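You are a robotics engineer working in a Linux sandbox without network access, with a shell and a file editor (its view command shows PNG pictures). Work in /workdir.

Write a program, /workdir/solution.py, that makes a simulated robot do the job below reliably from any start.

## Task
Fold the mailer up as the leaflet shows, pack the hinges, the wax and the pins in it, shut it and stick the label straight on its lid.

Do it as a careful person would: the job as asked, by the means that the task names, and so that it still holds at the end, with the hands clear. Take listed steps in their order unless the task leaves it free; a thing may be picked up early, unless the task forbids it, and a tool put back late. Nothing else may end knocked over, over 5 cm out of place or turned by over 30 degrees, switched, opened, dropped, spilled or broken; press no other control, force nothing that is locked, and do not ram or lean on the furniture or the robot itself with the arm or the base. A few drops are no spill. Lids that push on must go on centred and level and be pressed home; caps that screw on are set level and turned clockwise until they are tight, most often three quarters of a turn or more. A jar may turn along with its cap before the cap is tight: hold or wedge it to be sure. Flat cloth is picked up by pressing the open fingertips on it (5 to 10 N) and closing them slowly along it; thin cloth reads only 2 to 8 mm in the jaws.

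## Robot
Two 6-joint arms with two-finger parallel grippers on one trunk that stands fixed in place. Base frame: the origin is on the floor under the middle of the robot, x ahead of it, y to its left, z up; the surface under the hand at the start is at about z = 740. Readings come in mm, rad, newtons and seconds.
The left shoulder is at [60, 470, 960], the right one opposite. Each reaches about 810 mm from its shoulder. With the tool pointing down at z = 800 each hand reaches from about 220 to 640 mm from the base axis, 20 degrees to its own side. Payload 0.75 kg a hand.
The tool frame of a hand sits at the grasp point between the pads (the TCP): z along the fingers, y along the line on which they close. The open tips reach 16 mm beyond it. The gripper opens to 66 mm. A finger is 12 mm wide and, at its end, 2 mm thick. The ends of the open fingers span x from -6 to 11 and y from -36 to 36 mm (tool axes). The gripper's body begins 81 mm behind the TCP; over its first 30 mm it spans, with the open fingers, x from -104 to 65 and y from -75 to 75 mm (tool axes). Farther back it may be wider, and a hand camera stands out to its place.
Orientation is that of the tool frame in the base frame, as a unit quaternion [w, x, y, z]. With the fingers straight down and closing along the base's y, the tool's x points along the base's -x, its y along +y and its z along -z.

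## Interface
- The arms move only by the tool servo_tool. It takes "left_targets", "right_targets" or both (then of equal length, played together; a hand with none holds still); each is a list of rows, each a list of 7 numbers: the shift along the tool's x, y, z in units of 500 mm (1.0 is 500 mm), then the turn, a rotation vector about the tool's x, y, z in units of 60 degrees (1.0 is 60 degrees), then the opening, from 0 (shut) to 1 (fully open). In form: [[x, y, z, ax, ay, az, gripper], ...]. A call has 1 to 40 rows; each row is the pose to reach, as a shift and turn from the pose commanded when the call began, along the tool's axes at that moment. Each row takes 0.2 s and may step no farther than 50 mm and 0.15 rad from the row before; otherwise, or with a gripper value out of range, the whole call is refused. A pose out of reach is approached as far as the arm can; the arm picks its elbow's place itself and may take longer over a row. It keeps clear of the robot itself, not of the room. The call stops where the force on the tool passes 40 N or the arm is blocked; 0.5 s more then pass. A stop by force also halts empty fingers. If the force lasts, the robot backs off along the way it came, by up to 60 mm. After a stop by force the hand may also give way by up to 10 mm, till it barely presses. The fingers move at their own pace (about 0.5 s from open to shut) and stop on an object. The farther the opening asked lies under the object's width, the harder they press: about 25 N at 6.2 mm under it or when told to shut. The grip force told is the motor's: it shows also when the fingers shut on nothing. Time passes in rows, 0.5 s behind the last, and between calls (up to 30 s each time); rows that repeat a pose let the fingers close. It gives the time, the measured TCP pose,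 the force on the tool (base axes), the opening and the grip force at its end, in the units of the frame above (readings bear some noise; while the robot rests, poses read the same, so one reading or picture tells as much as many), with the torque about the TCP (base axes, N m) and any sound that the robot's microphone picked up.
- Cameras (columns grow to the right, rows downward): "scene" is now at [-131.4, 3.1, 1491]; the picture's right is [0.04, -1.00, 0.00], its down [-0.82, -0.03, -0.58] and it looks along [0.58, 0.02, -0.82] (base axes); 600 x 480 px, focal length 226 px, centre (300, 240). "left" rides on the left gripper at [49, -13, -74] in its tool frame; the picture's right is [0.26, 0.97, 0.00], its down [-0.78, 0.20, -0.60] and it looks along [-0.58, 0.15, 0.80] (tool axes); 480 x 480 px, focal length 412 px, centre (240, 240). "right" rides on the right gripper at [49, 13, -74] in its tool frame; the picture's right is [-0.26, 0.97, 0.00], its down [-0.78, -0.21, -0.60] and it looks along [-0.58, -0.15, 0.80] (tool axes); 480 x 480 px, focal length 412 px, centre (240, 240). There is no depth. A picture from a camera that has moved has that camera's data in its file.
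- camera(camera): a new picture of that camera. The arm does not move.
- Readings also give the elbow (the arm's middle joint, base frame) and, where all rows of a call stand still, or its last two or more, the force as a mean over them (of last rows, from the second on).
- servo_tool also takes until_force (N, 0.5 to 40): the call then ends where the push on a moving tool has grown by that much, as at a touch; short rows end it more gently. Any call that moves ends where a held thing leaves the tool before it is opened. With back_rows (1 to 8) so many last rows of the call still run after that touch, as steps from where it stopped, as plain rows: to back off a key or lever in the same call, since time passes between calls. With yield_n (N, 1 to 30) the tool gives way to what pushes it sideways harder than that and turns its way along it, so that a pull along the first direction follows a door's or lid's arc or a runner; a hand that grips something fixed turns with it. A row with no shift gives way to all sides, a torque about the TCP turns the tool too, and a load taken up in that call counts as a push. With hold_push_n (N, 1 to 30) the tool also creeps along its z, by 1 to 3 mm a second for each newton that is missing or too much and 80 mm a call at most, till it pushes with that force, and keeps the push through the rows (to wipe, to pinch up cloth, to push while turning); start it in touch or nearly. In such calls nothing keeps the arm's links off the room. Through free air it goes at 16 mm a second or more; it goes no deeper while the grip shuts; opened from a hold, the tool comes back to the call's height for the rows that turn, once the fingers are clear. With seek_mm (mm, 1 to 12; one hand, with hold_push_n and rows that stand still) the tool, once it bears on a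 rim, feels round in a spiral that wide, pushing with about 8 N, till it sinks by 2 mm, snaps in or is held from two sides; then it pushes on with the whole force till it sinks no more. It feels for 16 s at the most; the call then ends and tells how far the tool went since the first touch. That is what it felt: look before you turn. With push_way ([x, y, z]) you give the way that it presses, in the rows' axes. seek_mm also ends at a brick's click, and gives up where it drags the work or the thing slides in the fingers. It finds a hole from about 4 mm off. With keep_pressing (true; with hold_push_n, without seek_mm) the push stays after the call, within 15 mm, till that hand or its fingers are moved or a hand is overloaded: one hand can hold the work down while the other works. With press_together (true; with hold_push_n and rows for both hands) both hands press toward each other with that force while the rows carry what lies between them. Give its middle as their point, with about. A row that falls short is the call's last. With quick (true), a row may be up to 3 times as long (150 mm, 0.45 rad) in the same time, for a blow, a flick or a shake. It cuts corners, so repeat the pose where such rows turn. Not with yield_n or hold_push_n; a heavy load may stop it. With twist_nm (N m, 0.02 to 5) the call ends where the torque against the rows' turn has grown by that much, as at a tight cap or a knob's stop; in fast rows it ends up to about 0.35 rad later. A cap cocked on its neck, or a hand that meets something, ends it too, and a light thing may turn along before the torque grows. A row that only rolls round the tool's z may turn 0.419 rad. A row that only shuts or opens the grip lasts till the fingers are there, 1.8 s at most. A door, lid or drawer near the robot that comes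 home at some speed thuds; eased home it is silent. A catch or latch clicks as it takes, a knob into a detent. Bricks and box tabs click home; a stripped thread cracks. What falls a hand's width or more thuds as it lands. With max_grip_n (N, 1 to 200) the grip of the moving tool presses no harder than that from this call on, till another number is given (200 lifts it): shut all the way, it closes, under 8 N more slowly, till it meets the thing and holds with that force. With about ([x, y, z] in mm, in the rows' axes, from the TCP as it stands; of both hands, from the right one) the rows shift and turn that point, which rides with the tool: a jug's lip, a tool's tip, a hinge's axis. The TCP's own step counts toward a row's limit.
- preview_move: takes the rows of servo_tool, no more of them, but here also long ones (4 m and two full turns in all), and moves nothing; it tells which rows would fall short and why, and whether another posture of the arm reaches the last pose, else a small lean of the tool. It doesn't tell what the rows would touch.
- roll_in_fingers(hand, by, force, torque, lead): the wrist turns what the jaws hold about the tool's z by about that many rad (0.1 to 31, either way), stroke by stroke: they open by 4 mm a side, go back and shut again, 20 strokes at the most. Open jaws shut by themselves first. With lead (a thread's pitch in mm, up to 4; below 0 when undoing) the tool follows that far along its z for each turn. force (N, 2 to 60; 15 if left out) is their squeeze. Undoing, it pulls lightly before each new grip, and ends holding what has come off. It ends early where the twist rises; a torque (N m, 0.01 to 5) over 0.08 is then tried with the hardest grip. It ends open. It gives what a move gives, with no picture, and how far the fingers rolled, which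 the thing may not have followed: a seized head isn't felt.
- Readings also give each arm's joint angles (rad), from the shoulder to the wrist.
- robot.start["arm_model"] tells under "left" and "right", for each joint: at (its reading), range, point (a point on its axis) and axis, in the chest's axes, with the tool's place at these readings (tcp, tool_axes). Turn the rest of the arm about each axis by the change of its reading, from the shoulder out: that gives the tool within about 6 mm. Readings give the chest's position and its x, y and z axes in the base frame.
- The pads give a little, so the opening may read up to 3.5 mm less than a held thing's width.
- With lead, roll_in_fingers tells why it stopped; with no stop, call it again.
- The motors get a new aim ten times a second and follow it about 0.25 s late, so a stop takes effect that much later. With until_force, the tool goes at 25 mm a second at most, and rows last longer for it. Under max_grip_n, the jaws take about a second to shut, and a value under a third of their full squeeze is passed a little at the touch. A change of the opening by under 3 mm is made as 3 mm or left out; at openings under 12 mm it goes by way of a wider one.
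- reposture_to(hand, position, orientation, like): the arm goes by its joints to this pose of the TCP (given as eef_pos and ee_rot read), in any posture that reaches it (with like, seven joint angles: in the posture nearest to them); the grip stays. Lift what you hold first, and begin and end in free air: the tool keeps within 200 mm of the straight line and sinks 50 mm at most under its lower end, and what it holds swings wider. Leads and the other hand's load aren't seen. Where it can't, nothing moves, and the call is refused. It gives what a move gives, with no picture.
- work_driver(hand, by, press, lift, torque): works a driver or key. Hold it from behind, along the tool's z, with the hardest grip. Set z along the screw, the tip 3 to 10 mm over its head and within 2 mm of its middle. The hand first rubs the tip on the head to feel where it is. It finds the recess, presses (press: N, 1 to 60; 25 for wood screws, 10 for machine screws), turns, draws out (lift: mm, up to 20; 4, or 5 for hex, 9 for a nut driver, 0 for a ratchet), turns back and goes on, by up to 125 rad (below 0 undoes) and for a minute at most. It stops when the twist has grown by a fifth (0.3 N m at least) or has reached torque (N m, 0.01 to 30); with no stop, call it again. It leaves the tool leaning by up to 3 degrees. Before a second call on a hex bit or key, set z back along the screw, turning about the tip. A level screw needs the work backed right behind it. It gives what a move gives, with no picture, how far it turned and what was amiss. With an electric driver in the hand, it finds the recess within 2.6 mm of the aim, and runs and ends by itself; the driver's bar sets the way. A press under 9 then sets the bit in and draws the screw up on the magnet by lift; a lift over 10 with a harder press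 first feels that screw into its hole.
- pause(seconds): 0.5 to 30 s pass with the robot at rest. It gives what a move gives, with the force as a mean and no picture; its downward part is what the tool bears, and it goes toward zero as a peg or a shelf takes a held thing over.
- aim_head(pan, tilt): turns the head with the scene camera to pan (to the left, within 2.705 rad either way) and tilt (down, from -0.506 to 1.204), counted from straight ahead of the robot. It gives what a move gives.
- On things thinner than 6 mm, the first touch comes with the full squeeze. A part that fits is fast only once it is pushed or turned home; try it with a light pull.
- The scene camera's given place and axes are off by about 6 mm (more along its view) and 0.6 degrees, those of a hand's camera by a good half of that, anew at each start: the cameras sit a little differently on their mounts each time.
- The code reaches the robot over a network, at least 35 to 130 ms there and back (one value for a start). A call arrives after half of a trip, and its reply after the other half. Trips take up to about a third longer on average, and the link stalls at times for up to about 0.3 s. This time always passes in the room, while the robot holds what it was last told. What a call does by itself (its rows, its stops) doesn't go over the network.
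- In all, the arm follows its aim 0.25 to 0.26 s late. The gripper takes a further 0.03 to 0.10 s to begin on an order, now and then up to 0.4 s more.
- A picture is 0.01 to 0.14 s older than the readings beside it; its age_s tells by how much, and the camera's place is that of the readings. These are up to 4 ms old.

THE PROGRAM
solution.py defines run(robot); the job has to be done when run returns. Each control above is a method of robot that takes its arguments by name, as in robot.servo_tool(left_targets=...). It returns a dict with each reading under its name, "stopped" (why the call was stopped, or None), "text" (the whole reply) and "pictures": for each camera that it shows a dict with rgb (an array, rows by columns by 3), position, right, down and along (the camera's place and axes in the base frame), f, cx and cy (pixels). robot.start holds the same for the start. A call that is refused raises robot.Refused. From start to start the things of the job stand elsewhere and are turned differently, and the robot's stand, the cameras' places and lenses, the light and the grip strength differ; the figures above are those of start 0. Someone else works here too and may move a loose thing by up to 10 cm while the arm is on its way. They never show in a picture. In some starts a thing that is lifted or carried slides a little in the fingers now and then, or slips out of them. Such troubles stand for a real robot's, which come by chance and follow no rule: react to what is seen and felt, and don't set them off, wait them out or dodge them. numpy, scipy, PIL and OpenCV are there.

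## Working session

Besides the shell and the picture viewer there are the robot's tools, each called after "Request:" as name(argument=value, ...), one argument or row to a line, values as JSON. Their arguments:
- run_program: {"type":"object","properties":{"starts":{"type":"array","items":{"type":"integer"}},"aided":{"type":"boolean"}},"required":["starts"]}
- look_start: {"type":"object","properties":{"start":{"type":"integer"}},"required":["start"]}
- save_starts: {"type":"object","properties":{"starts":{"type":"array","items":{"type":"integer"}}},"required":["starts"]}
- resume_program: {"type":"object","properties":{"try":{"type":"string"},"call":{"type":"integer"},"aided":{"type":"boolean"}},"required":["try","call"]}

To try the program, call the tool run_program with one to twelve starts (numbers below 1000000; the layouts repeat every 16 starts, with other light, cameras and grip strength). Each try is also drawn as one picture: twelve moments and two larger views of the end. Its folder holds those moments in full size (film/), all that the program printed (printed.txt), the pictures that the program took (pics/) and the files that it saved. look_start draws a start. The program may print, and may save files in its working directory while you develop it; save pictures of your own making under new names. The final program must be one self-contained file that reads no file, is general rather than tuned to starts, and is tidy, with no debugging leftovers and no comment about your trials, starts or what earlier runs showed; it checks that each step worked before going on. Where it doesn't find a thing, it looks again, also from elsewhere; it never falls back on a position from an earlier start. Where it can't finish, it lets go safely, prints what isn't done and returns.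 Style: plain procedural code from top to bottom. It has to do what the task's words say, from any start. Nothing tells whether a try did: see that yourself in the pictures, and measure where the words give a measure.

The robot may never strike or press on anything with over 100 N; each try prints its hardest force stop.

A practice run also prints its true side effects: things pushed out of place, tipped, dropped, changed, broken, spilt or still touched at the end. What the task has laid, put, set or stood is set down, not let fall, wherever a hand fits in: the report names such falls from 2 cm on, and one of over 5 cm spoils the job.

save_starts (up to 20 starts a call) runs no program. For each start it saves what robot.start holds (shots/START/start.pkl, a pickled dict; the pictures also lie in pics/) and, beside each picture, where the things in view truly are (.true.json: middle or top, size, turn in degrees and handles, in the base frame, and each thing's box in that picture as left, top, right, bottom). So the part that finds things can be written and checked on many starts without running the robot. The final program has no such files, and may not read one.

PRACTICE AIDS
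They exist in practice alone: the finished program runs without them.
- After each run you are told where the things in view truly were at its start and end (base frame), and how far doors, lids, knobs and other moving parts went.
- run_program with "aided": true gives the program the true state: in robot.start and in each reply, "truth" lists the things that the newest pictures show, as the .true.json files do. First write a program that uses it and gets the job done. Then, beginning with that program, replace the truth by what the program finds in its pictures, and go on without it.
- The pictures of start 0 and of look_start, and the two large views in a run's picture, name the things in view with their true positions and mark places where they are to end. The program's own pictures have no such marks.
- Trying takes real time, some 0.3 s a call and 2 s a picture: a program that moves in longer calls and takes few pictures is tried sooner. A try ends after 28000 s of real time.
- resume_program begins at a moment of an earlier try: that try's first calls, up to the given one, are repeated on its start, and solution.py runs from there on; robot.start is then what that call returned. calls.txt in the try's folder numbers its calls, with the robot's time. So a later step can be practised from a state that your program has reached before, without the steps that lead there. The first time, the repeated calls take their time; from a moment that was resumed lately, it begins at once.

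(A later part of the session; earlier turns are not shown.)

```bash
cd /workdir/dev; cat p6_jobs.py p7_look.py
```

```text
AZIMUTH = {'front': -90, 'tuck': 90, '-': 180, '+': 0}
ROLLS = (90, -90)


def pad(R, toward, width=66.0):
    """The tip of the finger that lies toward a direction."""
    return np.array([2.0, np.sign(R[:, 1] @ toward) * width / 2, 16.0])


def polar(radius, degrees, across=0.0):
    z = (radius + 1j * across) * np.exp(1j * np.radians(degrees))
    return np.array([z.real, z.imag])


def by_crease(panel, along):
    """A function that gives the point so far out and up from a crease that lies flat, in the mailer's frame."""
    _, point, way, _ = PANELS[panel]
    start = np.array([point[0] + along * abs(way[1]), point[1] + along * abs(way[0]), 0.0])
    return lambda out, up: start + out * np.array([*way, 0.0]) + up * UP


def pinch_ways(panel):
    """One fingertip on the card inside the crease, the other beyond the flap's edge; then the hand tips over."""
    azimuth, ways = AZIMUTH.get(panel, AZIMUTH.get(panel[-1])), []
    for along in {'front': (-70, -30, 30, 70), 'tuck': (-45, 0, 45)}.get(panel, (-5,)):
        foot = by_crease(panel, along)(PANELS[panel][3] - 61.5 - (panel == 'front'), 1.5)
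        for roll in ROLLS:
            poses = [lean(azimuth, elevation, roll) for elevation in (87, 107, 125)]
            if poses[0][1, 0] > -0.5:
                ways.append([at(foot, R, pad(poses[0], -rot_z(np.radians(azimuth))[:, 0]), push=-20 * UP) for R in poses])
    return ways


def scoop(point, edge, depth):
    """The fingertip comes down beside a lifted edge and slips under it."""
    return [(point(out, up), point(-force, 0) - point(0, 0)) for out, up, force in ((edge + 14, 10, 0), (edge + 4, 3, 0), (edge - depth, 3, 0.7))]


def by_lower_finger(place, push, R, width):
    return at(place, R, pad(R, -UP, width), width / 66, push)


def behind(point, lengths, angles, force):
    """The place at the back of the last of a chain of panels, and a push square to that panel."""
    place = sum(polar(length, angle) for length, angle in zip(lengths, angles)) + polar(0, angles[-1], -3.5)
    return point(*place), point(*polar(0, angles[-1], force)) - point(0, 0)


def front_ways(s):
    """The push also goes sideways, toward the holding hand, so that the mailer does not turn about it."""
    point, (edge, height) = by_crease('front', 32 * s), polar(55, S['box']['front'])
    path = scoop(point, edge, np.clip(0.8 * height - 2, 7, 14))
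    for r, angle, force in ((39, 32, 2), (38, 50, 3), (40, 70, 4), (43, 95, 4), (43, 120, 5), (44, 135, 5), (45, 146, 6), (45, 153, 6)):
        place, push = behind(point, [r], [angle], force)
        path.append((place, push - [0.45 * s * push[1], 0, 0]))
    return [[by_lower_finger(place, push, lean(swing * s - 90, 47, -90 * s), 0) for place, push in path] for swing in (25, 40, 12)]


def back_ways():
    """One stroke raises wall and lid by the tuck flap; a second one goes in under the lid and folds the wall itself."""
    point, (edge, height) = by_crease('back', 0), sum(map(polar, (55, 104.5, 48.5), np.cumsum([S['box'][k] for k in ('back', 'lid', 'tuck')])))
    first = scoop(point, edge, np.clip(0.8 * height - 2, 7, 22))
    first += [behind(point, (55, 104.5, reach), angles, 1) for reach, *angles in ((35, 5, 9, 34), (32, 13, 22, 51), (29, 29, 43, 76), (28, 49, 65, 98), (28, 69, 88, 122), (28, 88, 108, 142))]
    off_flap, under_lid = ([(point(*place), np.zeros(3)) for place in places] for places in (((40, 188), (160, 175), (220, 110)), ((212, 50), (125, 26), (60, 26))))
    second = under_lid + [behind(point, [r], [a], force) for r, a, force in ((40, 60, 2), (44, 90, 5), (46, 110, 5), (46, 128, 6), (47, 143, 8), (47, 153, 10))]
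    return [[by_lower_finger(*stage, lean(azimuth, elevation, roll), width) for path, elevation, width in ((first + off_flap, 45, 44), (second, 38, 0)) for stage in path]
            for roll in ROLLS for azimuth in (90, 70, 110)]


def hold_ways(spots, width=0.0, height=1.5):
    """Fingertips on the card at (u, v), with the hand at an azimuth and elevation, in one of some rolls."""
    ways = []
    for u, v, azimuth, elevation, rolls in spots:
        for roll in rolls:
            R = lean(azimuth, elevation, roll)
            lowest = np.array([8.0 if R[2, 0] < -0.05 else -4.0 if R[2, 0] > 0.05 else 2.0, -2 * np.sign(np.round(R[2, 1], 1)), 16.0])
            ways.append([at([u, v, height], R, lowest, width / 66)])
    return ways


def middle_job():
    """The blank lies where the right hand gets well over it."""
    return [hold_ways([(0, 50, azimuth, 66, (0,)) for azimuth in range(0, 360, 30)], 0, 40), 'right']


def back_job():
    low, high = (hold_ways([(0, -38, azimuth, elevation, ROLLS) for azimuth in (-90, -75, -105)]) for elevation in (52, 72))
    return [back_ways(), [a + b for a, b in zip(low, high)]]


def front_job():
    return tuple([front_ways(s), hold_ways([(-25 * s, 22, 90 + swing * s, elevation, [-90 * s]) for swing, elevation in ((90, 65), (90, 70), (82, 68))])] for s in (1, -1))


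def ear_ways(ear):
    """The shut fingertips come in from the side behind an ear, and sweep it round over the floor."""
    sign, fore, now = 1 if ear[-1] == '+' else -1, 1 if ear.startswith('back') else -1, S['box'][ear]
    path = [(85, now - 12, 0), (39, now - 28, 0)] + [(37 - angle / 50, angle, 1.7) for angle in np.linspace(now + 5, 152, 7)]
    ways = []
    for roll in (90 * sign, 180, -90 * sign)[:3 if fore > 0 else 2]:
        ways.append([])
        for radius, angle, force in path:
            (out, inward), push = polar(radius, angle, -5), polar(0, angle, force)
            swing = np.interp(angle, (0, 152), (-10, 18))
            ways[-1].append(at([sign * (95 + out), fore * (54 - inward), 20], lean(90 - sign * (90 + fore * swing), 43, roll), grip=0, push=[sign * push[0], -fore * push[1], 0]))
    return ways


def side_holds(end):
    sign = 1 if end == '+' else -1
    return hold_ways([(-sign * 40, v, 90 + sign * (90 + swing), 77, (0, -90 * sign)) for v, swing in ((-10, 0), (-5, 25))])


def ear_job(ear):
    return [ear_ways(ear), side_holds(ear[-1])]


def square_ways():
    """The open fingertips on the top edges of the two ears of one end."""
    return [[at([95 * sign, 0, 50], lean(azimuth, elevation, roll), grip=1)] for sign in (-1, 1) for azimuth, elevation in ((0, 90), (0, 76), (180, 76)) for roll in (0, 180)]


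def unrolled():
    return [end for end in '-+' if S['box']['outer' + end] < 78 or S['box']['top' + end] + S['box']['inner' + end] < 155]


def roll_ways(end):
    """The shut fingertips nudge both ears in, lift the side, set its outer wall upright and roll the rest over, till the finger's sloping face lies across the ridge."""
    point, (outer, top, inner) = by_crease('outer' + end, 24), (S['box'][panel + end] for panel in ('outer', 'top', 'inner'))

    def on_inner(*stages):
        """Angles of outer wall, top and inner wall; the fingertip's reach up the inner wall and its push; the hand's elevation."""
        return [(*behind(point, (55, 7, reach), np.cumsum(angles), force), elevation, 0) for *angles, reach, force, elevation in stages]

    ahead = [(point(out, 26) - [0, back, 0], point(-force, 0) - point(0, 0), 48, 0) for back in (44, 4) for out, force in ((26, 0), (-5, 0.7), (26, 0))]
    ahead += [(*place, 48, 0) for place in [(point(124, 60), np.zeros(3))] + scoop(point, 62 + polar(52, top + inner)[0], 8)]
    ridge = (point(-20, 58), point(-4, -13) - point(0, 0), 30, 0)
    path = on_inner((5, top + 5, inner + 10, 42, 1, 48), (14, top + 12, inner + 19, 38, 1, 48), (32, top + 12, inner + 20, 29, 1, 46))
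    path += [(*behind(point, [r], [angle], force), elevation, 0) for r, angle, force, elevation in ((66, 20, 0, 44), (54, 28, 1, 42), (49, 45, 1.5, 39), (46, 68, 2, 35), (46, 88, 2, 33))]
    path += on_inner((90, 6, 22, 9, 2.5, 33), (90, 22, 30, 13, 3, 33), (90, 36, 40, 15, 4, 32), (90, 44, 50, 15, 5, 30)) + [ridge]
    if outer > 14:
        path = path[3 + np.searchsorted((24, 36, 56, 78), outer):]
        if top + inner > 55:
            # A side that was rolled and has sprung back is set upright by the lower finger, till the upper one can take the ridge.
            path = [(*behind(point, [42], [angle], 3), 32, 42) for angle in np.linspace(min(max(outer, 18), 80), 90, 6)]
            path += [(point(3, 26), point(-4, -1) - point(0, 0), 30, 42), (point(2, 15), ridge[1], 30, 42)]
        ahead = [(path[0][0] + point(50, 0) - point(0, 0), np.zeros(3), *path[0][2:])] * 8
    return [[by_lower_finger(place, push, lean(AZIMUTH[end], elevation, roll), width) for place, push, elevation, width in ahead + path + [ridge]] for roll in ROLLS]


def squeeze_ways(end):
    """The helping hand first holds the floor. Then its lower finger pushes the inner wall down, and the upper one hooks over the ridge.
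    Once the other side holds the back wall, the hand's motor may be on the lid's side."""
    sign, point, ways = 1 if end == '+' else -1, by_crease('outer' + end, -24), []
    # The lower fingertip's place, the opening, the push outward and upward, and the hand's elevation.
    stages = [((-75, 78), 0, (0, 0), 54), ((-85, 72), 66, (0, 0), 54), ((-48, 70), 66, (0, 0), 54), ((-46, 40), 66, (0, -0.5), 54), ((-37, 27), 66, (1.5, -1.5), 54),
              ((-28, 22), 42, (1, -3), 54), ((-26, 21), 37, (1, -3), 76), ((-8.5, 19), 18, (0, -5), 76), ((-8.5, 21), 24, (0, -4), 54)]
    for roll, v in [(-90 * sign, -14), (90 * sign, -26)][:1 + (len(unrolled()) == 1)]:
        path = [by_lower_finger(point(*place), point(*push) - point(0, 0), lean(90 + sign * 90, elevation, roll), width) for place, width, push, elevation in stages]
        ways.append(hold_ways([(-sign * 32, v, 90 + sign * 90, 74, [roll])])[0] + path)
    return ways


def roll_job(end):
    return [roll_ways(end), squeeze_ways(end)]


def on_card(panel, u, v, w=0.0, **angles):
    """A point of a panel in the mailer's frame, and the panel's axes, with some panels at other angles than now."""
    M, p = placed(panel, dict(at_origin(S['box']), **angles))
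    return p + M @ [u, v, w] - UP * (TABLE + 1.5), M


def wing_ways(end):
    """The jaws take a wing by its upper corner and turn it about its crease. Then they go round wing and lid and squeeze the fold shut.
    They leave along the crease, since a finger that went back over the wing's edge could drag it open again."""
    sign, wing, box, ways = 1 if end == '+' else -1, 'wing' + end, S['box'], []
    # The front fingertip out from the crease, up the blank and off the lid; the opening.
    squeeze = [(40, 234, 33, 56), (36, 178, 33, 56), (16, 178, 32, 48), (0, 178, 31, 37), (-12, 178, 28, 32), (-20, 178, 23, 25), (-25, 178, 16, 16)]
    release = [(-21, 178, 26, 29), (-12, 178, 38, 44), (-6, 180, 46, 54), (-2, 228, 44, 56)]
    for first_pitch in (0, 25):
        for finger in (1, -1):
            ways.append([])
            for t in np.linspace(0, 1, 7):
                p, M = on_card(wing, sign * 120, 178, lid=box['lid'] + t * (-38 - box['lid']), **{wing: box[wing] + t * (120 - box[wing])})
                pitch = np.radians(first_pitch + t * (24 - first_pitch))
                z = -M @ [sign * np.sin(pitch), np.cos(pitch), 0]
                ways[-1].append(at(p, frame(z, np.cross(finger * M[:, 2], z)), grip=0))
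            for out, v, w, width in squeeze + release:
                p, M = on_card('lid', sign * (87 + out), v, w, lid=(box['lid'] - 38) / 2)
                R = frame(-M[:, 1], np.cross(finger * M[:, 2], -M[:, 1]))
                ways[-1].append(at(p, R, pad(R, M[:, 2], width), width / 66))
    return ways


def wing_job(end):
    return [wing_ways(end), hold_ways([(0, 10, -90, 60, [0]), (0, 8, -75, 64, [0]), (0, 8, -105, 64, [0])], 66)]


def tuck_job():
    """The jaws take the tuck flap by its edge and turn it about its crease; then they carry the lid forward."""
    box, ways = S['box'], []
    stages = np.vstack([np.linspace((box['lid'], box['tuck']), (-38, 108), 7), np.linspace((-25, 95), (22, 52), 5)])
    for u, pitch in ((0, 0), (-25, -30), (25, 30)):
        for finger in (1, -1):
            ways.append([])
            for lid, tuck in stages:
                p, M = on_card('tuck', u, 242, lid=lid, tuck=tuck)
                z = -M @ [np.sin(np.radians(pitch)), np.cos(np.radians(pitch)), 0]
                ways[-1].append(at(p, frame(z, np.cross(finger * M[:, 2], z)), grip=0, push=-2 * UP))
    return [ways]


def cradle_ways():
    """One open finger stands behind the back wall; the hand rocks about it, so that the other finger brings the lid down."""
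    heel, ways = np.array([0.0, 56.5, 43.0]), []
    for finger in (1, -1):
        for tilt in (0, -20, 20, -35, 35):
            ways.append([])
            for lid in (53, 60, 66, 72, 81, 90):
                line = on_card('lid', 0, 109, -2, lid=lid)[0] + np.arange(40, 70, 0.5)[:, None] * on_card('lid', 0, 0, lid=lid)[1][:, 1] - heel
                across = unit(line[np.abs(np.linalg.norm(line, axis=1) - 66).argmin()])
                z = turn(across, tilt) @ np.cross([1, 0, 0], across)
                R = frame(z, np.cross(finger * across, z))
                ways[-1].append(at(heel, R, np.array([2 - 5 * np.sign(np.round(R[2, 0], 1)), -33.0 * finger, 16]), 1))
    return ways


def shut_job(lid=4, tuck=58):
    """The shut fingertips bear the lid down by its tuck flap. Once the other hand has the lid, they push the flap under it and behind the front wall."""
    lid = min(lid, 50)
    # Angles of lid and flap, the fingertips' place on the flap and off it, and the hand's elevation.
    stages = [(lid, tuck, 228, -24, 66 - lid / 3)] + [(a, tuck + (a - lid) / 8, 228, -3, 66 - a / 3) for a in np.linspace(lid, 50, 4)]
    stages += [(53, tuck, 244, -9, 44), (53, max(tuck, 85), 244, -2.5, 38)] + [(a, b, v, -2.5, 36) for a, b, v in ((53, 106, 244), (53, 128, 244), (60, 124, 243), (66, 118, 240), (70, 112, 238))]
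    return [[[at(on_card('tuck', 0, v, w, lid=a, tuck=b)[0], lean(azimuth, elevation, roll), grip=0) for a, b, v, w, elevation in stages]
             for azimuth in (-90, -65, -115, -45, -135) for roll in (0, 90, -90, 180)], cradle_ways()]


def lid_press_ways():
    path = [(on_card('lid', 0, 198, w, lid=lid)[0], -force * UP) for lid, w, force in ((66, -25, 0), (70, -2, 1), (80, -2, 4), (90, -2, 8))]
    return [[at(p, lean(azimuth, elevation, roll), grip=0, push=push) for p, push in path] for azimuth in (-90, -45, -135) for elevation in (75, 55) for roll in (0, 90, -90)]


def flap_grips(panel, u, v, pitches, **angles):
    """The jaws round the free edge of a standing panel."""
    grips = []
    for pitch in pitches:
        for finger in (1, -1):
            p, M = on_card(panel, u, v, **angles)
            z = -M @ [np.sin(np.radians(pitch)), np.sign(v) * np.cos(np.radians(pitch)), 0]
            grips.append(at(p, frame(z, np.cross(finger * M[:, 2], z)), grip=0))
    return grips


def pin_points(h, pin, places):
    """For the mailer at each place: the shut fingertips on a point of its card, with the hand leaning toward its shoulder."""
    tips = np.c_[places[:, :2], np.full(len(places), TABLE + 3)] + rot_z(places[:, 2]) @ [*pin, 0]
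    x, y, _ = (tips - shoulder(h)).T
    R, tip = rot_z(np.arctan2(y, x)) @ rot_y(-np.interp(np.hypot(x, y), (450, 650), (0.1, 0.5))) @ DOWN, np.array([8.0, 0, 16])
    return tips - R @ tip, R, 0, np.zeros(3), tip


def slide_holds(places):
    """The holds by which the mailer can be moved as it now is: their kind, each hand's way points at the places, and the strain there."""
    box, holds = S['box'], []
    if box['front'] < 30:
        spots = [(122, -28)] + [(118, 78), (108, 172)] * (box['back'] < 20) + [(118, -78)] * (box['front'] < 6 and box['back'] < 20)
        pins = [(u * sign, v) for sign in (-1, 1) for u, v in spots]
        points = {(h, pin): pin_points(h, pin, places) for h in HANDS for pin in pins}
        strains = {key: strain(key[0], p[:, None], R[:, None]) for key, (p, R, *_) in points.items()}
        for a in [('left', pin) for pin in pins]:
            for b in [('right', pin) for pin in pins if np.hypot(*np.subtract(pin, a[1])) > 195]:
                crossed = (110 - (points[a][0] - points[b][0])[:, 1]) / 100 + 0.9
                holds.append(('pins', {'left': points[a], 'right': points[b]}, np.max([strains[a], strains[b], crossed], 0)))
    standing, empty = box['back'] >= 20 and box['lid'] <= 80, not any(map(in_mailer, S['items'].values()))
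    presses = sum(hold_ways([(0, 0, -90, 85, [0] if standing else (0, 90, 180, -90))], 66, 55 if box['lid'] > 80 else 1.5), []) * (not standing or (empty and box['lid'] < -10))
    grips = [grip for u in (-32, 32) for grip in flap_grips('front', u, -90, (0, -25, 25), front=86)] * (box['front'] > 60 and box['lid'] < -10)
    grips += flap_grips('tuck', 0, 240, (0, -30, 30)) * (standing and empty and box['back'] + box['lid'] + box['tuck'] > 35)
    for kind, (p, R, *rest) in [('fingers', press) for press in presses] + [('jaws', grip) for grip in grips]:
        M = rot_z(places[:, 2])
        points = (np.c_[places[:, :2], np.full(len(places), TABLE + 1.5)] + M @ p, M @ R, *rest)
        holds += [(kind, {h: points}, strain(h, points[0][:, None], points[1][:, None])) for h in S['trained'] if not has_label(h)]
    return holds
def viewpoints(h, targets, distances, lowest):
    """Reachable poses of a hand, clear of everything, from which its camera looks at one of the targets; with their joint angles."""
    draw, (offset, axes) = S['dice'].uniform, S['mount'][h]
    R = np.array([lean(draw(-180, 180), draw(48, 90), draw(-180, 180)) for _ in range(2500)])
    along = R @ axes[:, 2]
    p = np.array(targets)[S['dice'].integers(len(targets), size=len(R))] - along * draw(*distances, (len(R), 1)) - R @ offset
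    body = p[:, None] + np.vstack([BODY, TIP]) @ R.swapaxes(1, 2)
    clear = cKDTree(card_points()).query(body)[0].min(1) > 70
    good = clear & (along[:, 2] < -np.sin(np.radians(lowest))) & (strain(h, p[:, None], R[:, None]) < 0.75) & (body[..., 2].min(1) > TABLE + 95) & (p[:, 1] * SIDE[h] > -170)
    return p[good], R[good], ik(h, p[good], R[good])


def look_from(h, p, R):
    travel(h, at(p, R, np.zeros(3), 1))
    return look(h)


def look_down(h, target, distance):
    """A picture of a point from as nearly straight above as the hand can get."""
    offset, axes = S['mount'][h]
    ways = [(frame(lean(azimuth, elevation, 0)[:, 2], rot_z(np.radians(spin))[:, 0]) @ axes.T, (90 - elevation) / 40)
            for spin in range(0, 360, 20) for azimuth, elevation in [(0, 90)] + [(a, e) for e in (78, 66, 54) for a in range(0, 360, 45)]]
    R = np.array([R for R, _ in ways])
    p = target - distance * R @ axes[:, 2] - R @ offset
    near = cKDTree(rims(S['box'])[0]).query(p[:, None] + np.vstack([BODY, TIP + [0, 35, 0], TIP - [0, 35, 0]]) @ R.swapaxes(1, 2))[0].min(1) < 40
    strains = strain(h, p[:, None], R[:, None]) + 9 * near
    k = np.argmin(np.where(strains < 0.95, np.maximum(strains, 0.5) + [price for _, price in ways] + 0.05 * np.abs(ik(h, p, R) - S['aim'][h]).max(1), 99 + strains))
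    return look_from(h, p[k], R[k]) if strains[k] < 0.95 else look(h)


def find_in_scene(turns, within):
    """With both hands out of the way, finds the mailer roughly in the scene camera's picture and maps what stands round it."""
    for h in HANDS:
        park(h)
    view, box = look('scene'), S['box']
    _, box['x'], box['y'], box['yaw'] = spot_mailer(view, box['yaw'] + np.radians(np.arange(-turns, turns + 1, 4)), within)
    new_place()
    add_fit(fit_view(view, box, (4, 3, 2)), 30, 0.3)
    map_things(view)
    return view


def add_fit(fit, count, share):
    """Corrects the mailer's place by a fitted view, if enough of the outline was found in it."""
    if fit is None or fit['good'] < count or fit['share'] < share:
        return False
    S['places'][-1]['fits'].append(fit)
    adjust(False)
    return True


def blank_views(h):
    return viewpoints(h, [spot('floor', u, v) for u in (-60, 0, 60) for v in (-20, 50, 120)], (230, 300), 48)


def calibrate(h, count=14):
    """Looks at the flat blank from many postures, and learns from that where the hand and its camera really are."""
    for _ in range(3):
        find_in_scene(180, 400)
        cal, (p, R, q) = dict(S['cal']), blank_views(h)
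        if len(p) < count:
            break
        weighted, chosen, known = q * [2, 2, 2, 1.2, 1.5, 0.6], [int(np.argmin(R[:, 2] @ S['mount'][h][1][:, 2]))], 0
        while len(chosen) < count:
            chosen.append(int(np.linalg.norm(weighted[:, None] - weighted[chosen], axis=-1).min(1).argmax()))
        k = chosen[0]
        while chosen:
            k = min(chosen, key=lambda i: np.abs(q[i] - q[k]).max())
            chosen.remove(k)
            view = look_from(h, p[k], R[k])
            box = S['box'] if known > 2 else dict(S['box'], **dict(zip(('x', 'y', 'yaw'), spot_mailer(view, S['box']['yaw'] + np.radians(np.arange(-12, 13, 3)))[1:])))
            fit = fit_view(view, box, (25, 15, 8, 4, 3, 3))
            if fit and fit['good'] > 55 and fit['share'] > 0.55:
                S['places'][-1]['fits'].append(fit)
                known += 1
                if known in (1, 2, 4, 7):
                    adjust(True)
        misfit, place = adjust(True), S['places'][-1]
        before = here()[0]
        find_in_scene(180, 400)
        if known > count / 2 and misfit < 1 and np.linalg.norm((here()[0] - before)[:2]) < 10 and abs(wrap(here()[0, 2] - before[2])) < 0.05:
            S['trained'].append(h)
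            return
        place['fits'], S['cal'] = [], cal
    raise Failed('the %s hand cannot get a good look at the mailer' % h)


def expect(likely, *others):
    """Notes the angles that a step should leave some panels at, and what else may come of it."""
    S['box'].update(likely)
    S['outcomes'] = list(others)


def telling_views(h, p, R, q):
    """Pictures from two or three poses that together show most of the panels, above all of those that were worked on, as they should be and as they were."""
    box, view, (offset, axes) = S['box'], lens(h), S['mount'][h]
    gains = np.array([np.r_[insight(camera, box), insight(camera, dict(box, **S['seen']))] for camera in (dict(view, eye=eye, axes=M) for eye, M in zip(p + R @ offset, R @ axes))])
    changed = np.array([box[panel] != S['seen'][panel] for panel in PANELS])
    wanted = np.r_[[panel not in locked(box) for panel in PANELS] + 4 * changed, 2 * changed]
    known, views, price = 0 * wanted, [], np.zeros(len(p))
    while len(views) < 3:
        worth = (3 / (known + 3) - 3 / (known + gains + 3)) @ wanted - price - 0.25 * np.abs(q - S['aim'][h]).max(1)
        if len(views) == 2 and worth.max() < 0.5:
            break
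        k = worth.argmax()
        views.append(look_from(h, p[k], R[k]))
        known, price = known + gains[k], price + np.maximum(1 - np.linalg.norm(p + R @ offset - views[-1]['eye'], axis=1) / 200, 0)
    return views


def look_over():
    """Finds the mailer's place and the angles of its panels by a hand's camera. If it has strayed far, it looks at it anew there; if it fails, it searches more widely."""
    turns = 40
    for _ in range(6):
        box, points, before = S['box'], rims(S['box'])[0], here()[0]
        middles = [(points[RIM_OWNER == panel].mean(0) + points.mean(0)) / 2 for panel in PANELS if box[panel] != S['seen'][panel]]
        choices = {hand: viewpoints(hand, [spot('floor', 0, 15), points.mean(0)] + middles, (290, 400), 50) for hand in S['trained'] if not has_label(hand)}
        h = max(choices, key=lambda hand: len(choices[hand][0]))
        park(other(h))
        guesses = [dict(box, **angles) for angles in [{}] + S['outcomes'] + [S['seen']]]
        if not len(choices[h][0]) or not make_out(telling_views(h, *(values[:120] for values in choices[h])), guesses):
            find_in_scene(turns, 250)
            turns = 180
        elif gap(here()[0], before) > 3:
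            S['outcomes'].append({panel: box[panel] for panel in PANELS})
        else:
            S['seen'], S['outcomes'] = {panel: S['box'][panel] for panel in PANELS}, []
            return
    raise Failed('the mailer cannot be seen well enough')


def locate():
    if not any(went_well(look_over) for _ in range(3)):
        raise Failed('a hand keeps bumping into something')


def insist(action, *arguments):
    """Goes at a thing anew after a bump."""
    for _ in range(3):
        if went_well(action, *arguments):
            return
        if S['trained']:
            locate()
    raise Failed('a hand keeps bumping into something')
```

```bash
cd /workdir/dev; cat p2_move.py p3_model.py p45_shape.py
```

```text
def begin(robot):
    S.update(robot=robot, reply=robot.start, cal={'scene': np.zeros(6)}, places=[], clicks=0, unsure=set(), trained=[], pinched=[], items={},
             seen={panel: 0.0 for panel in PANELS}, outcomes=[], fast=[], label_grip=None, bumped=False,
             green={name: np.array([-0.18, -0.1]) for name in PRIOR}, warmth={name: [] for name in PRIOR},
             dice=np.random.default_rng(1), sent={}, aim={}, grip={}, push={}, way={}, trim={}, bent={}, mount={})
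    for h in HANDS:
        p, R = read_pose(robot.start, h)
        pic = robot.start['pictures'][h]
        S['cal'][h] = np.zeros(18)
        S['grip'][h], S['way'][h], S['trim'][h] = 1.0, np.zeros(6), np.zeros(6)
        S['mount'][h] = (R.T @ (pic['position'] - p), R.T @ pic_axes(pic))
        take_stock(h)


def take_stock(h):
    """At the start and after a stop, a hand's command is known only roughly, from where the hand is."""
    S['aim'][h], S['push'][h], S['bent'][h] = joints(h), np.zeros(3), np.zeros(6)
    S['sent'][h] = fk(h, S['aim'][h] - 0.75 * sag(S['aim'][h]))
    S['unsure'].add(h)


def set_anew(h, q):
    """In free air: gives the robot a command that is known exactly."""
    S['unsure'].remove(h)
    S['aim'][h], q = q, q - sag(q)
    p, R = S['sent'][h] = fk(h, q)
    call('reposture_to', hand=h, position=p.tolist(), orientation=np.roll(Rot.from_matrix(R).as_quat(), 1).tolist(), like=np.insert(q, 2, 0).tolist())


def call(tool, **arguments):
    """Uses one of the robot's controls, keeps its readings and counts the clicks that were heard. Tells whether it ran to its end."""
    reply = S['reply'] = getattr(S['robot'], tool)(**arguments)
    S['clicks'] += reply['text'].count('click')
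    stop, short = reply['stopped'] or '', 'short by' in reply['text']
    for h in HANDS if stop or short else ():
        if h + '_targets' in arguments or h + ' hand' in stop:
            take_stock(h)
        elif stop:
            S['unsure'].add(h)
    return not (stop or short)


def pic_axes(pic):
    return Rot.from_matrix(np.array([pic['right'], pic['down'], pic['along']]).T).as_matrix()


def aimed(h):
    return true_fk(h, S['aim'][h])


def at(point, R, tool_point=TIP, grip=None, push=(0, 0, 0)):
    """A way point: a point of the tool at a point of the room, pushing there with a force (N)."""
    return np.asarray(point, float) - R @ tool_point, R, grip, np.asarray(push, float), tool_point


def trace(h, points, step, after=None):
    """Rows of joint angles, opening and extra deflection along straight lines through the way points."""
    q, grip, push = after[:3] if after else (S['aim'][h], S['grip'][h], S['push'][h])
    p, R = true_fk(h, q)
    rows = []
    for p1, R1, grip1, push1, tool_point in points:
        spin = logm(R.T @ R1)
        a, b = p + R @ tool_point, p1 + R1 @ tool_point
        n = int(np.ceil(max(1, np.linalg.norm(b - a) / step, np.linalg.norm(spin) / min(0.11, step / 120), np.linalg.norm(push1 - push) / 4)))
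        grip = grip if grip1 is None else grip1
        for t in np.arange(1, n + 1) / n:
            Rt, force = R @ expm(spin * t), push + (push1 - push) * t
            q = true_ik(h, a + (b - a) * t - Rt @ tool_point, Rt, q)
            rows.append((q, grip, force, jacobian(h, q, tool_point)[:3].T @ force / 1000 / STIFFNESS))
        p, R, push = p1, R1, push1
    return rows


def bearable(h, q, way, deflection):
    """The share of a push that can be given without a stop for force, since the joints' friction counts toward that."""
    friction, push = 1000 * np.linalg.lstsq(jacobian(h, q).T, (STIFFNESS * [LAG * way, deflection]).T, rcond=None)[0][:3].T
    return next((share for share in (1, 0.9, 0.8, 0.7, 0.6) if np.linalg.norm(friction + share * push) < 33), 0.5)


def lead(h, rows):
    """Poses to command for the rows: each joint is led by the lag that its friction causes, and by what its weight and the push bend it."""
    (p0, R0), q0, bent, way, steps = S['sent'][h], S['aim'][h], S['bent'][h], S['way'][h], []
    for (q, grip, force, deflection), (next_q, *_) in zip(rows, rows[1:] + rows[-1:]):
        motion = 3 * (next_q - q0) if force.any() else q - q0
        way = np.clip(way + (motion + 0.3 * (deflection - bent)) / np.radians(0.06), -1, 1)
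        p, R = fk(h, q + way * LAG - sag(q) + S['trim'][h] + deflection * bearable(h, q, way, deflection))
        spin = logm(R0.T @ R)
        n = int(max(np.linalg.norm(p - p0) / 48, np.linalg.norm(spin) / 0.145)) + 1
        steps += [(p0 + (p - p0) * t, R0 @ expm(spin * t), min(float(grip), 1)) for t in np.arange(1, n + 1) / n]
        p0, R0, q0, bent = p, R, q, deflection
    S['aim'][h], S['way'][h], S['grip'][h], S['push'][h], S['bent'][h] = q, way, grip, force, bent
    return steps


def play(rows, **options):
    """Sends each hand its rows, spread over the same time. Tells whether all were played; a stop by force is a bump."""
    steps = {h: lead(h, rows[h]) for h in rows}
    count = max(map(len, steps.values()))
    for first in range(0, count, 40):
        targets = {}
        for h in steps:
            (p0, R0), part = S['sent'][h], [steps[h][k * len(steps[h]) // count] for k in range(first, min(first + 40, count))]
            targets[h + '_targets'] = [[*map(float, R0.T @ (p - p0) / 500), *map(float, logm(R0.T @ R) / np.radians(60)), grip] for p, R, grip in part]
            S['sent'][h] = part[-1][:2]
        if not call('servo_tool', **targets, **options):
            stop = S['reply']['stopped'] or ''
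            if 'limit' in stop or 'blocked' in stop:
                raise Bumped(stop)
            return False
    return True


def together(points, step=9):
    return play({h: trace(h, points[h], step) for h in points})


def move(h, *points, step=25, **options):
    return play({h: trace(h, points, step)}, **options)


def settle(h, tolerance=0.8, tries=3):
    """In free air: steers the joints on to their aim."""
    goal = S['aim'][h]
    for _ in range(tries):
        q = joints(h)
        if np.linalg.norm(fk(h, goal)[0] - fk(h, q)[0]) < tolerance:
            break
        short = np.sign(goal - q) == np.sign(S['way'][h])
        S['trim'][h] = S['trim'][h] + np.clip(goal - q, -0.02, 0.02) * short
        S['aim'][h] = q
        play({h: [(goal, S['grip'][h], np.zeros(3), np.zeros(6))]})
    S['trim'][h] = np.zeros(6)


def jaws(h, width, force=200):
    """Only opens or shuts the grip, and gives the opening that it comes to."""
    S['grip'][h] = width / 66
    call('servo_tool', **{h + '_targets': [[0, 0, 0, 0, 0, 0, width / 66]]}, max_grip_n=force)
    return S['reply'][h + '_gripper_width']


def wait(seconds):
    call('pause', seconds=seconds)


def crossing(h, start, end, lift, like=None):
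    """The poses from one pose to another as the joints turn evenly, each lifted as much as a rule asks; and the angles without the lift."""
    q0, q1 = (true_ik(h, p + UP * max(lift(p, R), 0), R, q) for (p, R, *_), q in ((start, like), (end, None)))
    n = int(np.ceil(max(1, np.abs(q1 - q0) @ [14, 12, 10, 8, 8, 7.5] * 0.75, np.abs(q1 - q0).max() * 9)))
    middles = np.linspace(q0, q1, n + 1)
    p, R = map(np.array, zip(*[true_fk(h, q) for q in middles]))
    lifts = list(map(lift, p, R)) - 12.0 * np.maximum(np.abs(np.arange(n + 1)[:, None] - np.arange(n + 1)) - 1, 0)
    return p + np.maximum(lifts.max(1), 0)[:, None] * UP, R, middles


def travel(h, *points, lift=None, step=25, **options):
    """Rises till the hand is over all that is near, crosses by turning the joints, and comes down through the way points."""
    # An overload can change a hand's command without a stop being told.
    if np.linalg.norm(fk(h, joints(h))[0] - fk(h, S['aim'][h])[0]) > 6.5:
        take_stock(h)
    height = max(card_points()[:, 2].max() + 25, TABLE + 110)
    lift = lift or (lambda p, R: height - (p + np.vstack([BODY, TIP]) @ R.T)[:, 2].min())
    first, *poses = zip(*crossing(h, aimed(h), points[0], lift, S['aim'][h]))
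    clear = at(*first[:2], np.zeros(3))
    if h in S['unsure']:
        move(h, clear)
        set_anew(h, true_ik(h, *first[:2], S['aim'][h]))
    grip = S['grip'][h] if points[0][2] is None else points[0][2]
    rows = trace(h, [clear], 30) + [(true_ik(h, *pose), grip, np.zeros(3), np.zeros(6)) for pose in poses]
    return play({h: rows + trace(h, points, step, rows[-1])}, **options)


def has_label(h):
    return h == 'right' and S['label_grip'] is not None


def park(h):
    home = at([230, 480 * SIDE[h], 1060], DOWN, grip=float(not has_label(h)))
    if np.linalg.norm(aimed(h)[0] - home[0]) > 25:
        travel(h, home)


def back_out():
    """Both hands let go (but not of the label), draw back the way they point, and park."""
    S['bumped'] = True
    for h in sorted(HANDS, key=lambda hand: -where(hand)[2]):
        for _ in range(3):
            try:
                p, R = true_fk(h, joints(h))
                S['trim'][h] = np.zeros(6)
                if p[2] < TABLE + 220:
                    jaws(h, 0 if has_label(h) else min(S['reply'][h + '_gripper_width'] + 12, 66))
                    move(h, at(p - 3 * R[:, 2], R, np.zeros(3)), at(p - 60 * R[:, 2] + 20 * UP, R, np.zeros(3)), step=12)
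                park(h)
                break
            except (Bumped, S['robot'].Refused):
                pass


def went_well(action, *arguments):
    """After a bump, both hands back out."""
    try:
        action(*arguments)
        return True
    except (Bumped, S['robot'].Refused) as reason:
        print('Backing out:', reason)
        back_out()
        return False
# Panels of the blank: parent, a point of the crease (u, v), the way away from the crease, and the panel's length.
PANELS = {'front': ('floor', (0, -54), (0, -1), 55), 'back': ('floor', (0, 54), (0, 1), 55),
          'lid': ('back', (0, 109), (0, 1), 104.5), 'tuck': ('lid', (0, 213.5), (0, 1), 48.5)}
for end, sign in (('-', -1), ('+', 1)):
    PANELS.update({'front ear' + end: ('front', (95 * sign, -75), (sign, 0), 48), 'back ear' + end: ('back', (95 * sign, 75), (sign, 0), 48),
                   'outer' + end: ('floor', (98 * sign, 0), (sign, 0), 55), 'top' + end: ('outer' + end, (153 * sign, 0), (sign, 0), 7),
                   'inner' + end: ('top' + end, (160 * sign, 0), (sign, 0), 52), 'wing' + end: ('lid', (87 * sign, 173), (sign, 0), 46)})


def placed(panel, box=None):
    """Turn and shift that take a panel's points from the flat layout (u, v, w over the card's middle) to the room."""
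    box = S['box'] if box is None else box
    if panel == 'floor':
        return rot_z(box['yaw']), np.array([box['x'], box['y'], TABLE + 1.5])
    parent, point, way, _ = PANELS[panel]
    R, p = placed(parent, box)
    fold, point = expm(np.radians(box[panel]) * np.array([way[1], -way[0], 0])), np.array([*point, 0.0])
    return R @ fold, p + R @ (point - fold @ point)


def spot(panel, u, v, w=0.0, box=None):
    R, p = placed(panel, box)
    return p + R @ [u, v, w]


def crease(panel, along=0.0, box=None):
    """A point of the crease, the way out over the unfolded panel, the parent's normal and the axis of folding."""
    parent, point, way, _ = PANELS[panel]
    R, p = placed(parent, box)
    out, axis = R @ [*way, 0.0], R @ [way[1], -way[0], 0.0]
    return p + R @ [*point, 0.0] + along * axis, out, R[:, 2], axis


def both_halves(half):
    return half + [(-u, v) for u, v in half[::-1] if u]


SHAPES = {'floor': both_halves([(98, -54), (98, 54)]), 'front': both_halves([(0, -97), (8, -100), (12, -109), (95, -109), (95, -54)]),
          'back': both_halves([(95, 54), (95, 109)]), 'lid': both_halves([(87, 109), (87, 213.5)]),
          'tuck': both_halves([(83, 213.5), (83, 240), (80, 251), (72, 259), (61, 262)])}
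for end, sign in (('-', -1), ('+', 1)):
    EAR = [(95, 56), (143, 58), (143, 90), (120, 104), (95, 106)]
    for name, shape in (('back ear', EAR), ('front ear', [(u, -v) for u, v in EAR]), ('outer', [(98, -54), (153, -54), (153, 54), (98, 54)]),
                        ('top', [(153, -51), (160, -51), (160, 51), (153, 51)]),
                        ('inner', [(160, -51), (212, -48), (212, -39), (214, -38), (214, -18), (212, -17), (212, 17), (214, 18), (214, 38), (212, 39), (212, 48), (160, 51)]),
                        ('wing', [(87, 110), (100, 114), (112, 124), (124, 140), (133, 156), (133, 191), (87, 206)])):
        SHAPES[name + end] = [(u * sign, v) for u, v in shape]


def rim_points(shape, step=4.0):
    """Points along the longer edges of a shape, and the edges' directions there."""
    points, ways = [], []
    for a, b in zip(np.array(shape, float), np.roll(shape, -1, 0)):
        length = np.linalg.norm(b - a)
        for t in np.linspace(2.5, length - 2.5, int(length / step)) if length > 8 else []:
            points.append([*(a + (b - a) * t / length), 0])
            ways.append([*((b - a) / length), 0])
    return np.array(points), np.array(ways)


RIMS = {panel: rim_points(shape) for panel, shape in SHAPES.items()}
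RIM_OWNER = np.concatenate([[panel] * len(RIMS[panel][0]) for panel in RIMS])


def rims(box):
    """All rim points of the mailer in the room, with their edges' directions and their panels' normals."""
    poses = {panel: placed(panel, box) for panel in RIMS}
    return (np.vstack([RIMS[k][0] @ R.T + p for k, (R, p) in poses.items()]), np.vstack([RIMS[k][1] @ R.T for k, (R, p) in poses.items()]),
            np.vstack([np.tile(R[:, 2], (len(RIMS[k][0]), 1)) for k, (R, p) in poses.items()]))


def card_points():
    """The mailer's rim points, as it should be now and as it was last seen."""
    return np.vstack([rims(box)[0] for box in (S['box'], dict(S['box'], **S['seen']))])


def at_origin(box):
    return dict(box, x=0.0, y=0.0, yaw=0.0)




SPANS = {'front': (0, 110), 'back': (0, 110), 'lid': (-60, 95), 'tuck': (-5, 115), 'ear': (-60, 110), 'outer': (0, 95), 'top': (-3, 100), 'inner': (-3, 115), 'wing': (-15, 110)}
BENDS = [{'back': 1, 'lid': -1}, {'back': 1}, {'lid': 1}, {'lid': 1, 'tuck': -2}, {'tuck': 1}, {'front': 1}]
for end in '-+':
    BENDS += [{'outer' + end: 1}, {'outer' + end: 1, 'inner' + end: -2}, {'top' + end: 1, 'inner' + end: -1}] + [{panel + end: 1} for panel in ('inner', 'back ear', 'front ear', 'wing')]
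FINGER = np.array([(x, y, z) for xs, ys, z in (((-7, 9), (32, 38), 17), ((-25, 27), (33, 60), -48)) for x in xs for y in ys], float)


def lens(h):
    """A hand's camera at half its size: each pixel's ray, and whether it passes the open fingers."""
    pic, (eye, axes) = S['robot'].start['pictures'][h], S['mount'][h]
    view = dict(eye=eye, axes=axes, f=pic['f'] / 2, centre=np.array([pic['cx'], pic['cy']]) / 2 - 0.5)
    view['clear'] = np.ones(np.array(np.shape(pic['rgb'])[:2]) // 2, np.uint8)
    for side in (-1, 1):
        cv2.fillConvexPoly(view['clear'], cv2.convexHull(project(view, FINGER * [1, side, 1]).astype(np.int32)), 0)
    view['rays'] = np.dstack([(np.indices(view['clear'].shape)[::-1].transpose(1, 2, 0) - view['centre']) / view['f'], view['clear'] * 0 + 1]).astype(np.float32)
    return view


def evidence(view):
    """What speaks for card or for table at each pixel of the half-size view, and for an edge between neighbours."""
    red, blue, light = (cv2.resize(view[k], None, fx=0.5, fy=0.5, interpolation=cv2.INTER_AREA) for k in ('red', 'blue', 'light'))
    small = dict(lens(view['name']), eye=view['eye'], axes=view['axes'], shade=np.log(light))
    card = np.clip((2 * red - blue - 0.45) / 0.2, -1, 1) * (light > 35) * small['clear']
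    small['card'] = card * np.where(card > 0, (blue < 0) & (red > 0.12), (red < 0.15) & (np.abs(blue) < 0.15))
    small['steps'] = [(cv2.GaussianBlur(np.minimum(np.abs(np.diff(small['shade'], axis=k)) / 0.12, 1), (0, 0), 0.7) - 0.25) * np.delete(card > 0, 0, k) for k in (0, 1)]
    return small


def paint(view, box, panels=SHAPES, painted=None):
    """Pictures of which panel shows at each pixel and how near it is, with some panels added to those painted before."""
    number, nearness = (picture.copy() for picture in painted) if painted else (0 * view['clear'], np.zeros(view['clear'].shape, np.float32))
    for panel in panels:
        R, p = placed(panel, box)
        corners = np.array([np.c_[SHAPES[panel], np.full(len(SHAPES[panel]), w)] for w in (-0.8, 0.8)]) @ R.T + p
        pixels, depths = np.clip(project(view, corners), -999, 999), (corners - view['eye']) @ view['axes'][:, 2]
        (x0, y0), (x1, y1) = np.maximum(pixels.min((0, 1)), 0).astype(int), np.maximum(pixels.max((0, 1)) + 2, 0).astype(int)
        part = np.s_[y0:y1, x0:x1]
        if number[part].size:
            mask = np.zeros_like(number[part])
            for face in pixels:
                cv2.fillPoly(mask, [np.round((face - [x0, y0]) * 16).astype(np.int32)], 1, shift=4)
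            near = mask * np.clip(view['rays'][part] @ np.float32(view['axes'].T @ R[:, 2] / (R[:, 2] @ (p - view['eye']))), 1 / depths.max(), 1 / depths.min())
            number[part][near > nearness[part]] = 1 + list(SHAPES).index(panel)
            np.maximum(nearness[part], near, out=nearness[part])
    return number, nearness


def likeness(view, number):
    """How well a painting fits: card on card, each panel evenly lit, and edges between the panels."""
    inside = number > 0
    card, shade, panel = view['card'][inside], view['shade'][inside], number[inside]
    weight = np.maximum(card, 0)
    means = np.bincount(panel, weight * shade, 1) / (np.bincount(panel, weight, 1) + 1e-6)
    uneven = weight @ np.minimum(np.abs(shade - means[panel]) / 0.25, 1)
    return card.sum() - 0.15 * uneven + 4 * sum(step[np.diff(number, axis=k) != 0].sum() for k, step in enumerate(view['steps']))


def insight(view, box):
    """For each panel: by how many pixels, summed along its rim as far as that shows, the rim moves when the panel turns a degree."""
    P, T, N = rims(box)
    arms = np.concatenate([(RIMS[k][0][:, :2] - PANELS[k][1]) @ PANELS[k][2] if k in PANELS else 0 * RIMS[k][0][:, 0] for k in RIMS])
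    x, (number, nearness) = project(view, P), paint(view, box)
    along, motion = project(view, P + T) - x, project(view, P + N * np.radians(arms)[:, None]) - x
    shows = sample(view['clear'], x, 0) * (sample(nearness, x, 1) * ((P - view['eye']) @ view['axes'][:, 2]) < 1.015)
    gain = shows * np.abs(along[:, 0] * motion[:, 1] - along[:, 1] * motion[:, 0]) * np.where(sample(cv2.erode(number, disk(2)), x, 1) > 0, 0.5, 1)
    return np.array([gain[RIM_OWNER == panel].sum() for panel in PANELS])


def locked(box):
    """The panels that a side holds fast once it is rolled over and locked."""
    ends = [end for end in '-+' if box['outer' + end] > 76 and box['top' + end] + box['inner' + end] > 155]
    return [panel + end for end in ends for panel in ('top', 'inner', 'front ear', 'back ear')] + S['fast']


def lineage(panel):
    return [panel] + (lineage(PANELS[panel][0]) if panel in PANELS else [])


def bend_to_fit(views, shape, guesses, turns, bends=BENDS):
    """Turns one crease or pair of creases after another to the angle that fits the views best. Gives how well they fit, and the angles."""
    angles = np.array([[guess[panel] for panel in PANELS] for guess in guesses])
    trust = np.where(np.ptp(angles, axis=0) > 0, 15, 40)
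    for bend in [bend for bend in bends if not set(bend) & set(locked(shape))]:
        moving = [panel for panel in SHAPES if set(lineage(panel)) & set(bend)]
        rests = [paint(view, shape, [panel for panel in SHAPES if panel not in moving]) for view in views]

        def merit(box):
            doubt = np.log1p((([box[panel] for panel in PANELS] - angles) / 8) ** 2) + 3 * (np.arange(len(angles))[:, None] > 0)
            return sum(likeness(view, paint(view, box, moving, rest)[0]) for view, rest in zip(views, rests)) - trust @ doubt.min(0)

        boxes = [dict(shape, **{panel: np.clip(shape[panel] + turn * way, *SPANS[panel.strip('-+').split()[-1]]) for panel, way in bend.items()}) for turn in turns]
        best, shape = max(((merit(box), box) for box in {tuple(box.values()): box for box in boxes}.values()), key=lambda option: option[0])
    return best, shape


def line_up(views, box):
    """Shifts the mailer, turns its creases and lets each camera err a little, till its outline lies on the edges in all views. Also tells whether it does."""
    keys, spread = ['x', 'y', 'yaw', *PANELS], np.r_[10, 10, 0.05, [0.01 if panel in locked(box) else 4 for panel in PANELS], np.tile(np.repeat([1.5, 0.005], 3), len(views))]
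    x = np.zeros(len(spread))

    def state(x):
        a = x * spread
        return ({k: box[k] + d for k, d in zip(keys, a)},
                [dict(view, eye=view['eye'] + e[:3], axes=expm(e[3:]) @ view['axes']) for view, e in zip(views, a[len(keys):].reshape(-1, 6))])

    for reach in (12, 7, 4, 3):
        now, moved = state(x)
        outlines = [silhouette(view, now) for view in moved]

        def pixels(x):
            bent, cameras = state(x)
            P, _, N = rims(bent)
            return [project(view, P[index] + face * N[index]) for view, (index, face, _) in zip(cameras, outlines)]

        edges = [find_edges(view, at_pixels, n, reach) for view, at_pixels, (_, _, n) in zip(moved, pixels(x), outlines)]

        def misses(x):
            return np.concatenate([((at_pixels - target) * n).sum(1)[found] for at_pixels, (target, found, _), (_, _, n) in zip(pixels(x), edges, outlines)])

        miss, step = misses(x), np.zeros(len(x))
        J = np.array([misses(x + 0.05 * d) - miss for d in np.eye(len(x))]).T / 0.05
        for _ in range(8):
            weighted = 0.25 * J.T / (1 + ((miss + J @ step) / max(reach / 5, 0.7)) ** 2)
            step = -np.linalg.solve(weighted @ J + np.eye(len(x)), weighted @ miss + x)
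        x = x + step
    good = (np.abs(miss + J @ step) < 1.5).sum()
    return *state(x), good > max(60, 0.4 * sum(lit.sum() for _, _, lit in edges))


def make_out(views, guesses):
    """Finds the mailer's place and angles that fit the views best, searching from each guess at them. Tells whether they fit well."""
    small, found = [evidence(view) for view in views], []

    def aligned(box):
        box, moved, _ = line_up(views, box)
        return box, [dict(half, eye=view['eye'], axes=view['axes']) for half, view in zip(small, moved)]

    for guess in [guess for k, guess in enumerate(guesses) if k == 0 or max(abs(guess[panel] - guesses[0][panel]) for panel in PANELS) > 25]:
        S['box'] = dict(guess)
        _, x, y, yaw = max(spot_mailer(view, guess['yaw'] + np.radians(np.arange(-24, 25, 3))) for view in views)
        box, halves = aligned(dict(guess, x=x, y=y, yaw=yaw))
        found.append((*bend_to_fit(halves, box, guesses, (0, -6, 6, -12, 12)), halves))
    _, box, halves = max(found, key=lambda option: option[0])
    shown = [{panel: 1} for panel, gain in zip(PANELS, sum(insight(half, box) for half in halves)) if gain > 2 and not panel.startswith('top')]
    box, halves = aligned(bend_to_fit(halves, box, guesses, range(-120, 121, 5), shown)[1])
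    box, _, good = line_up(views, bend_to_fit(halves, box, guesses, (0, -2, 2, -4, 4, -7, 7))[1])
    S['box'] = {key: float(value) for key, value in (box if good else guesses[0]).items()}
    return good
```

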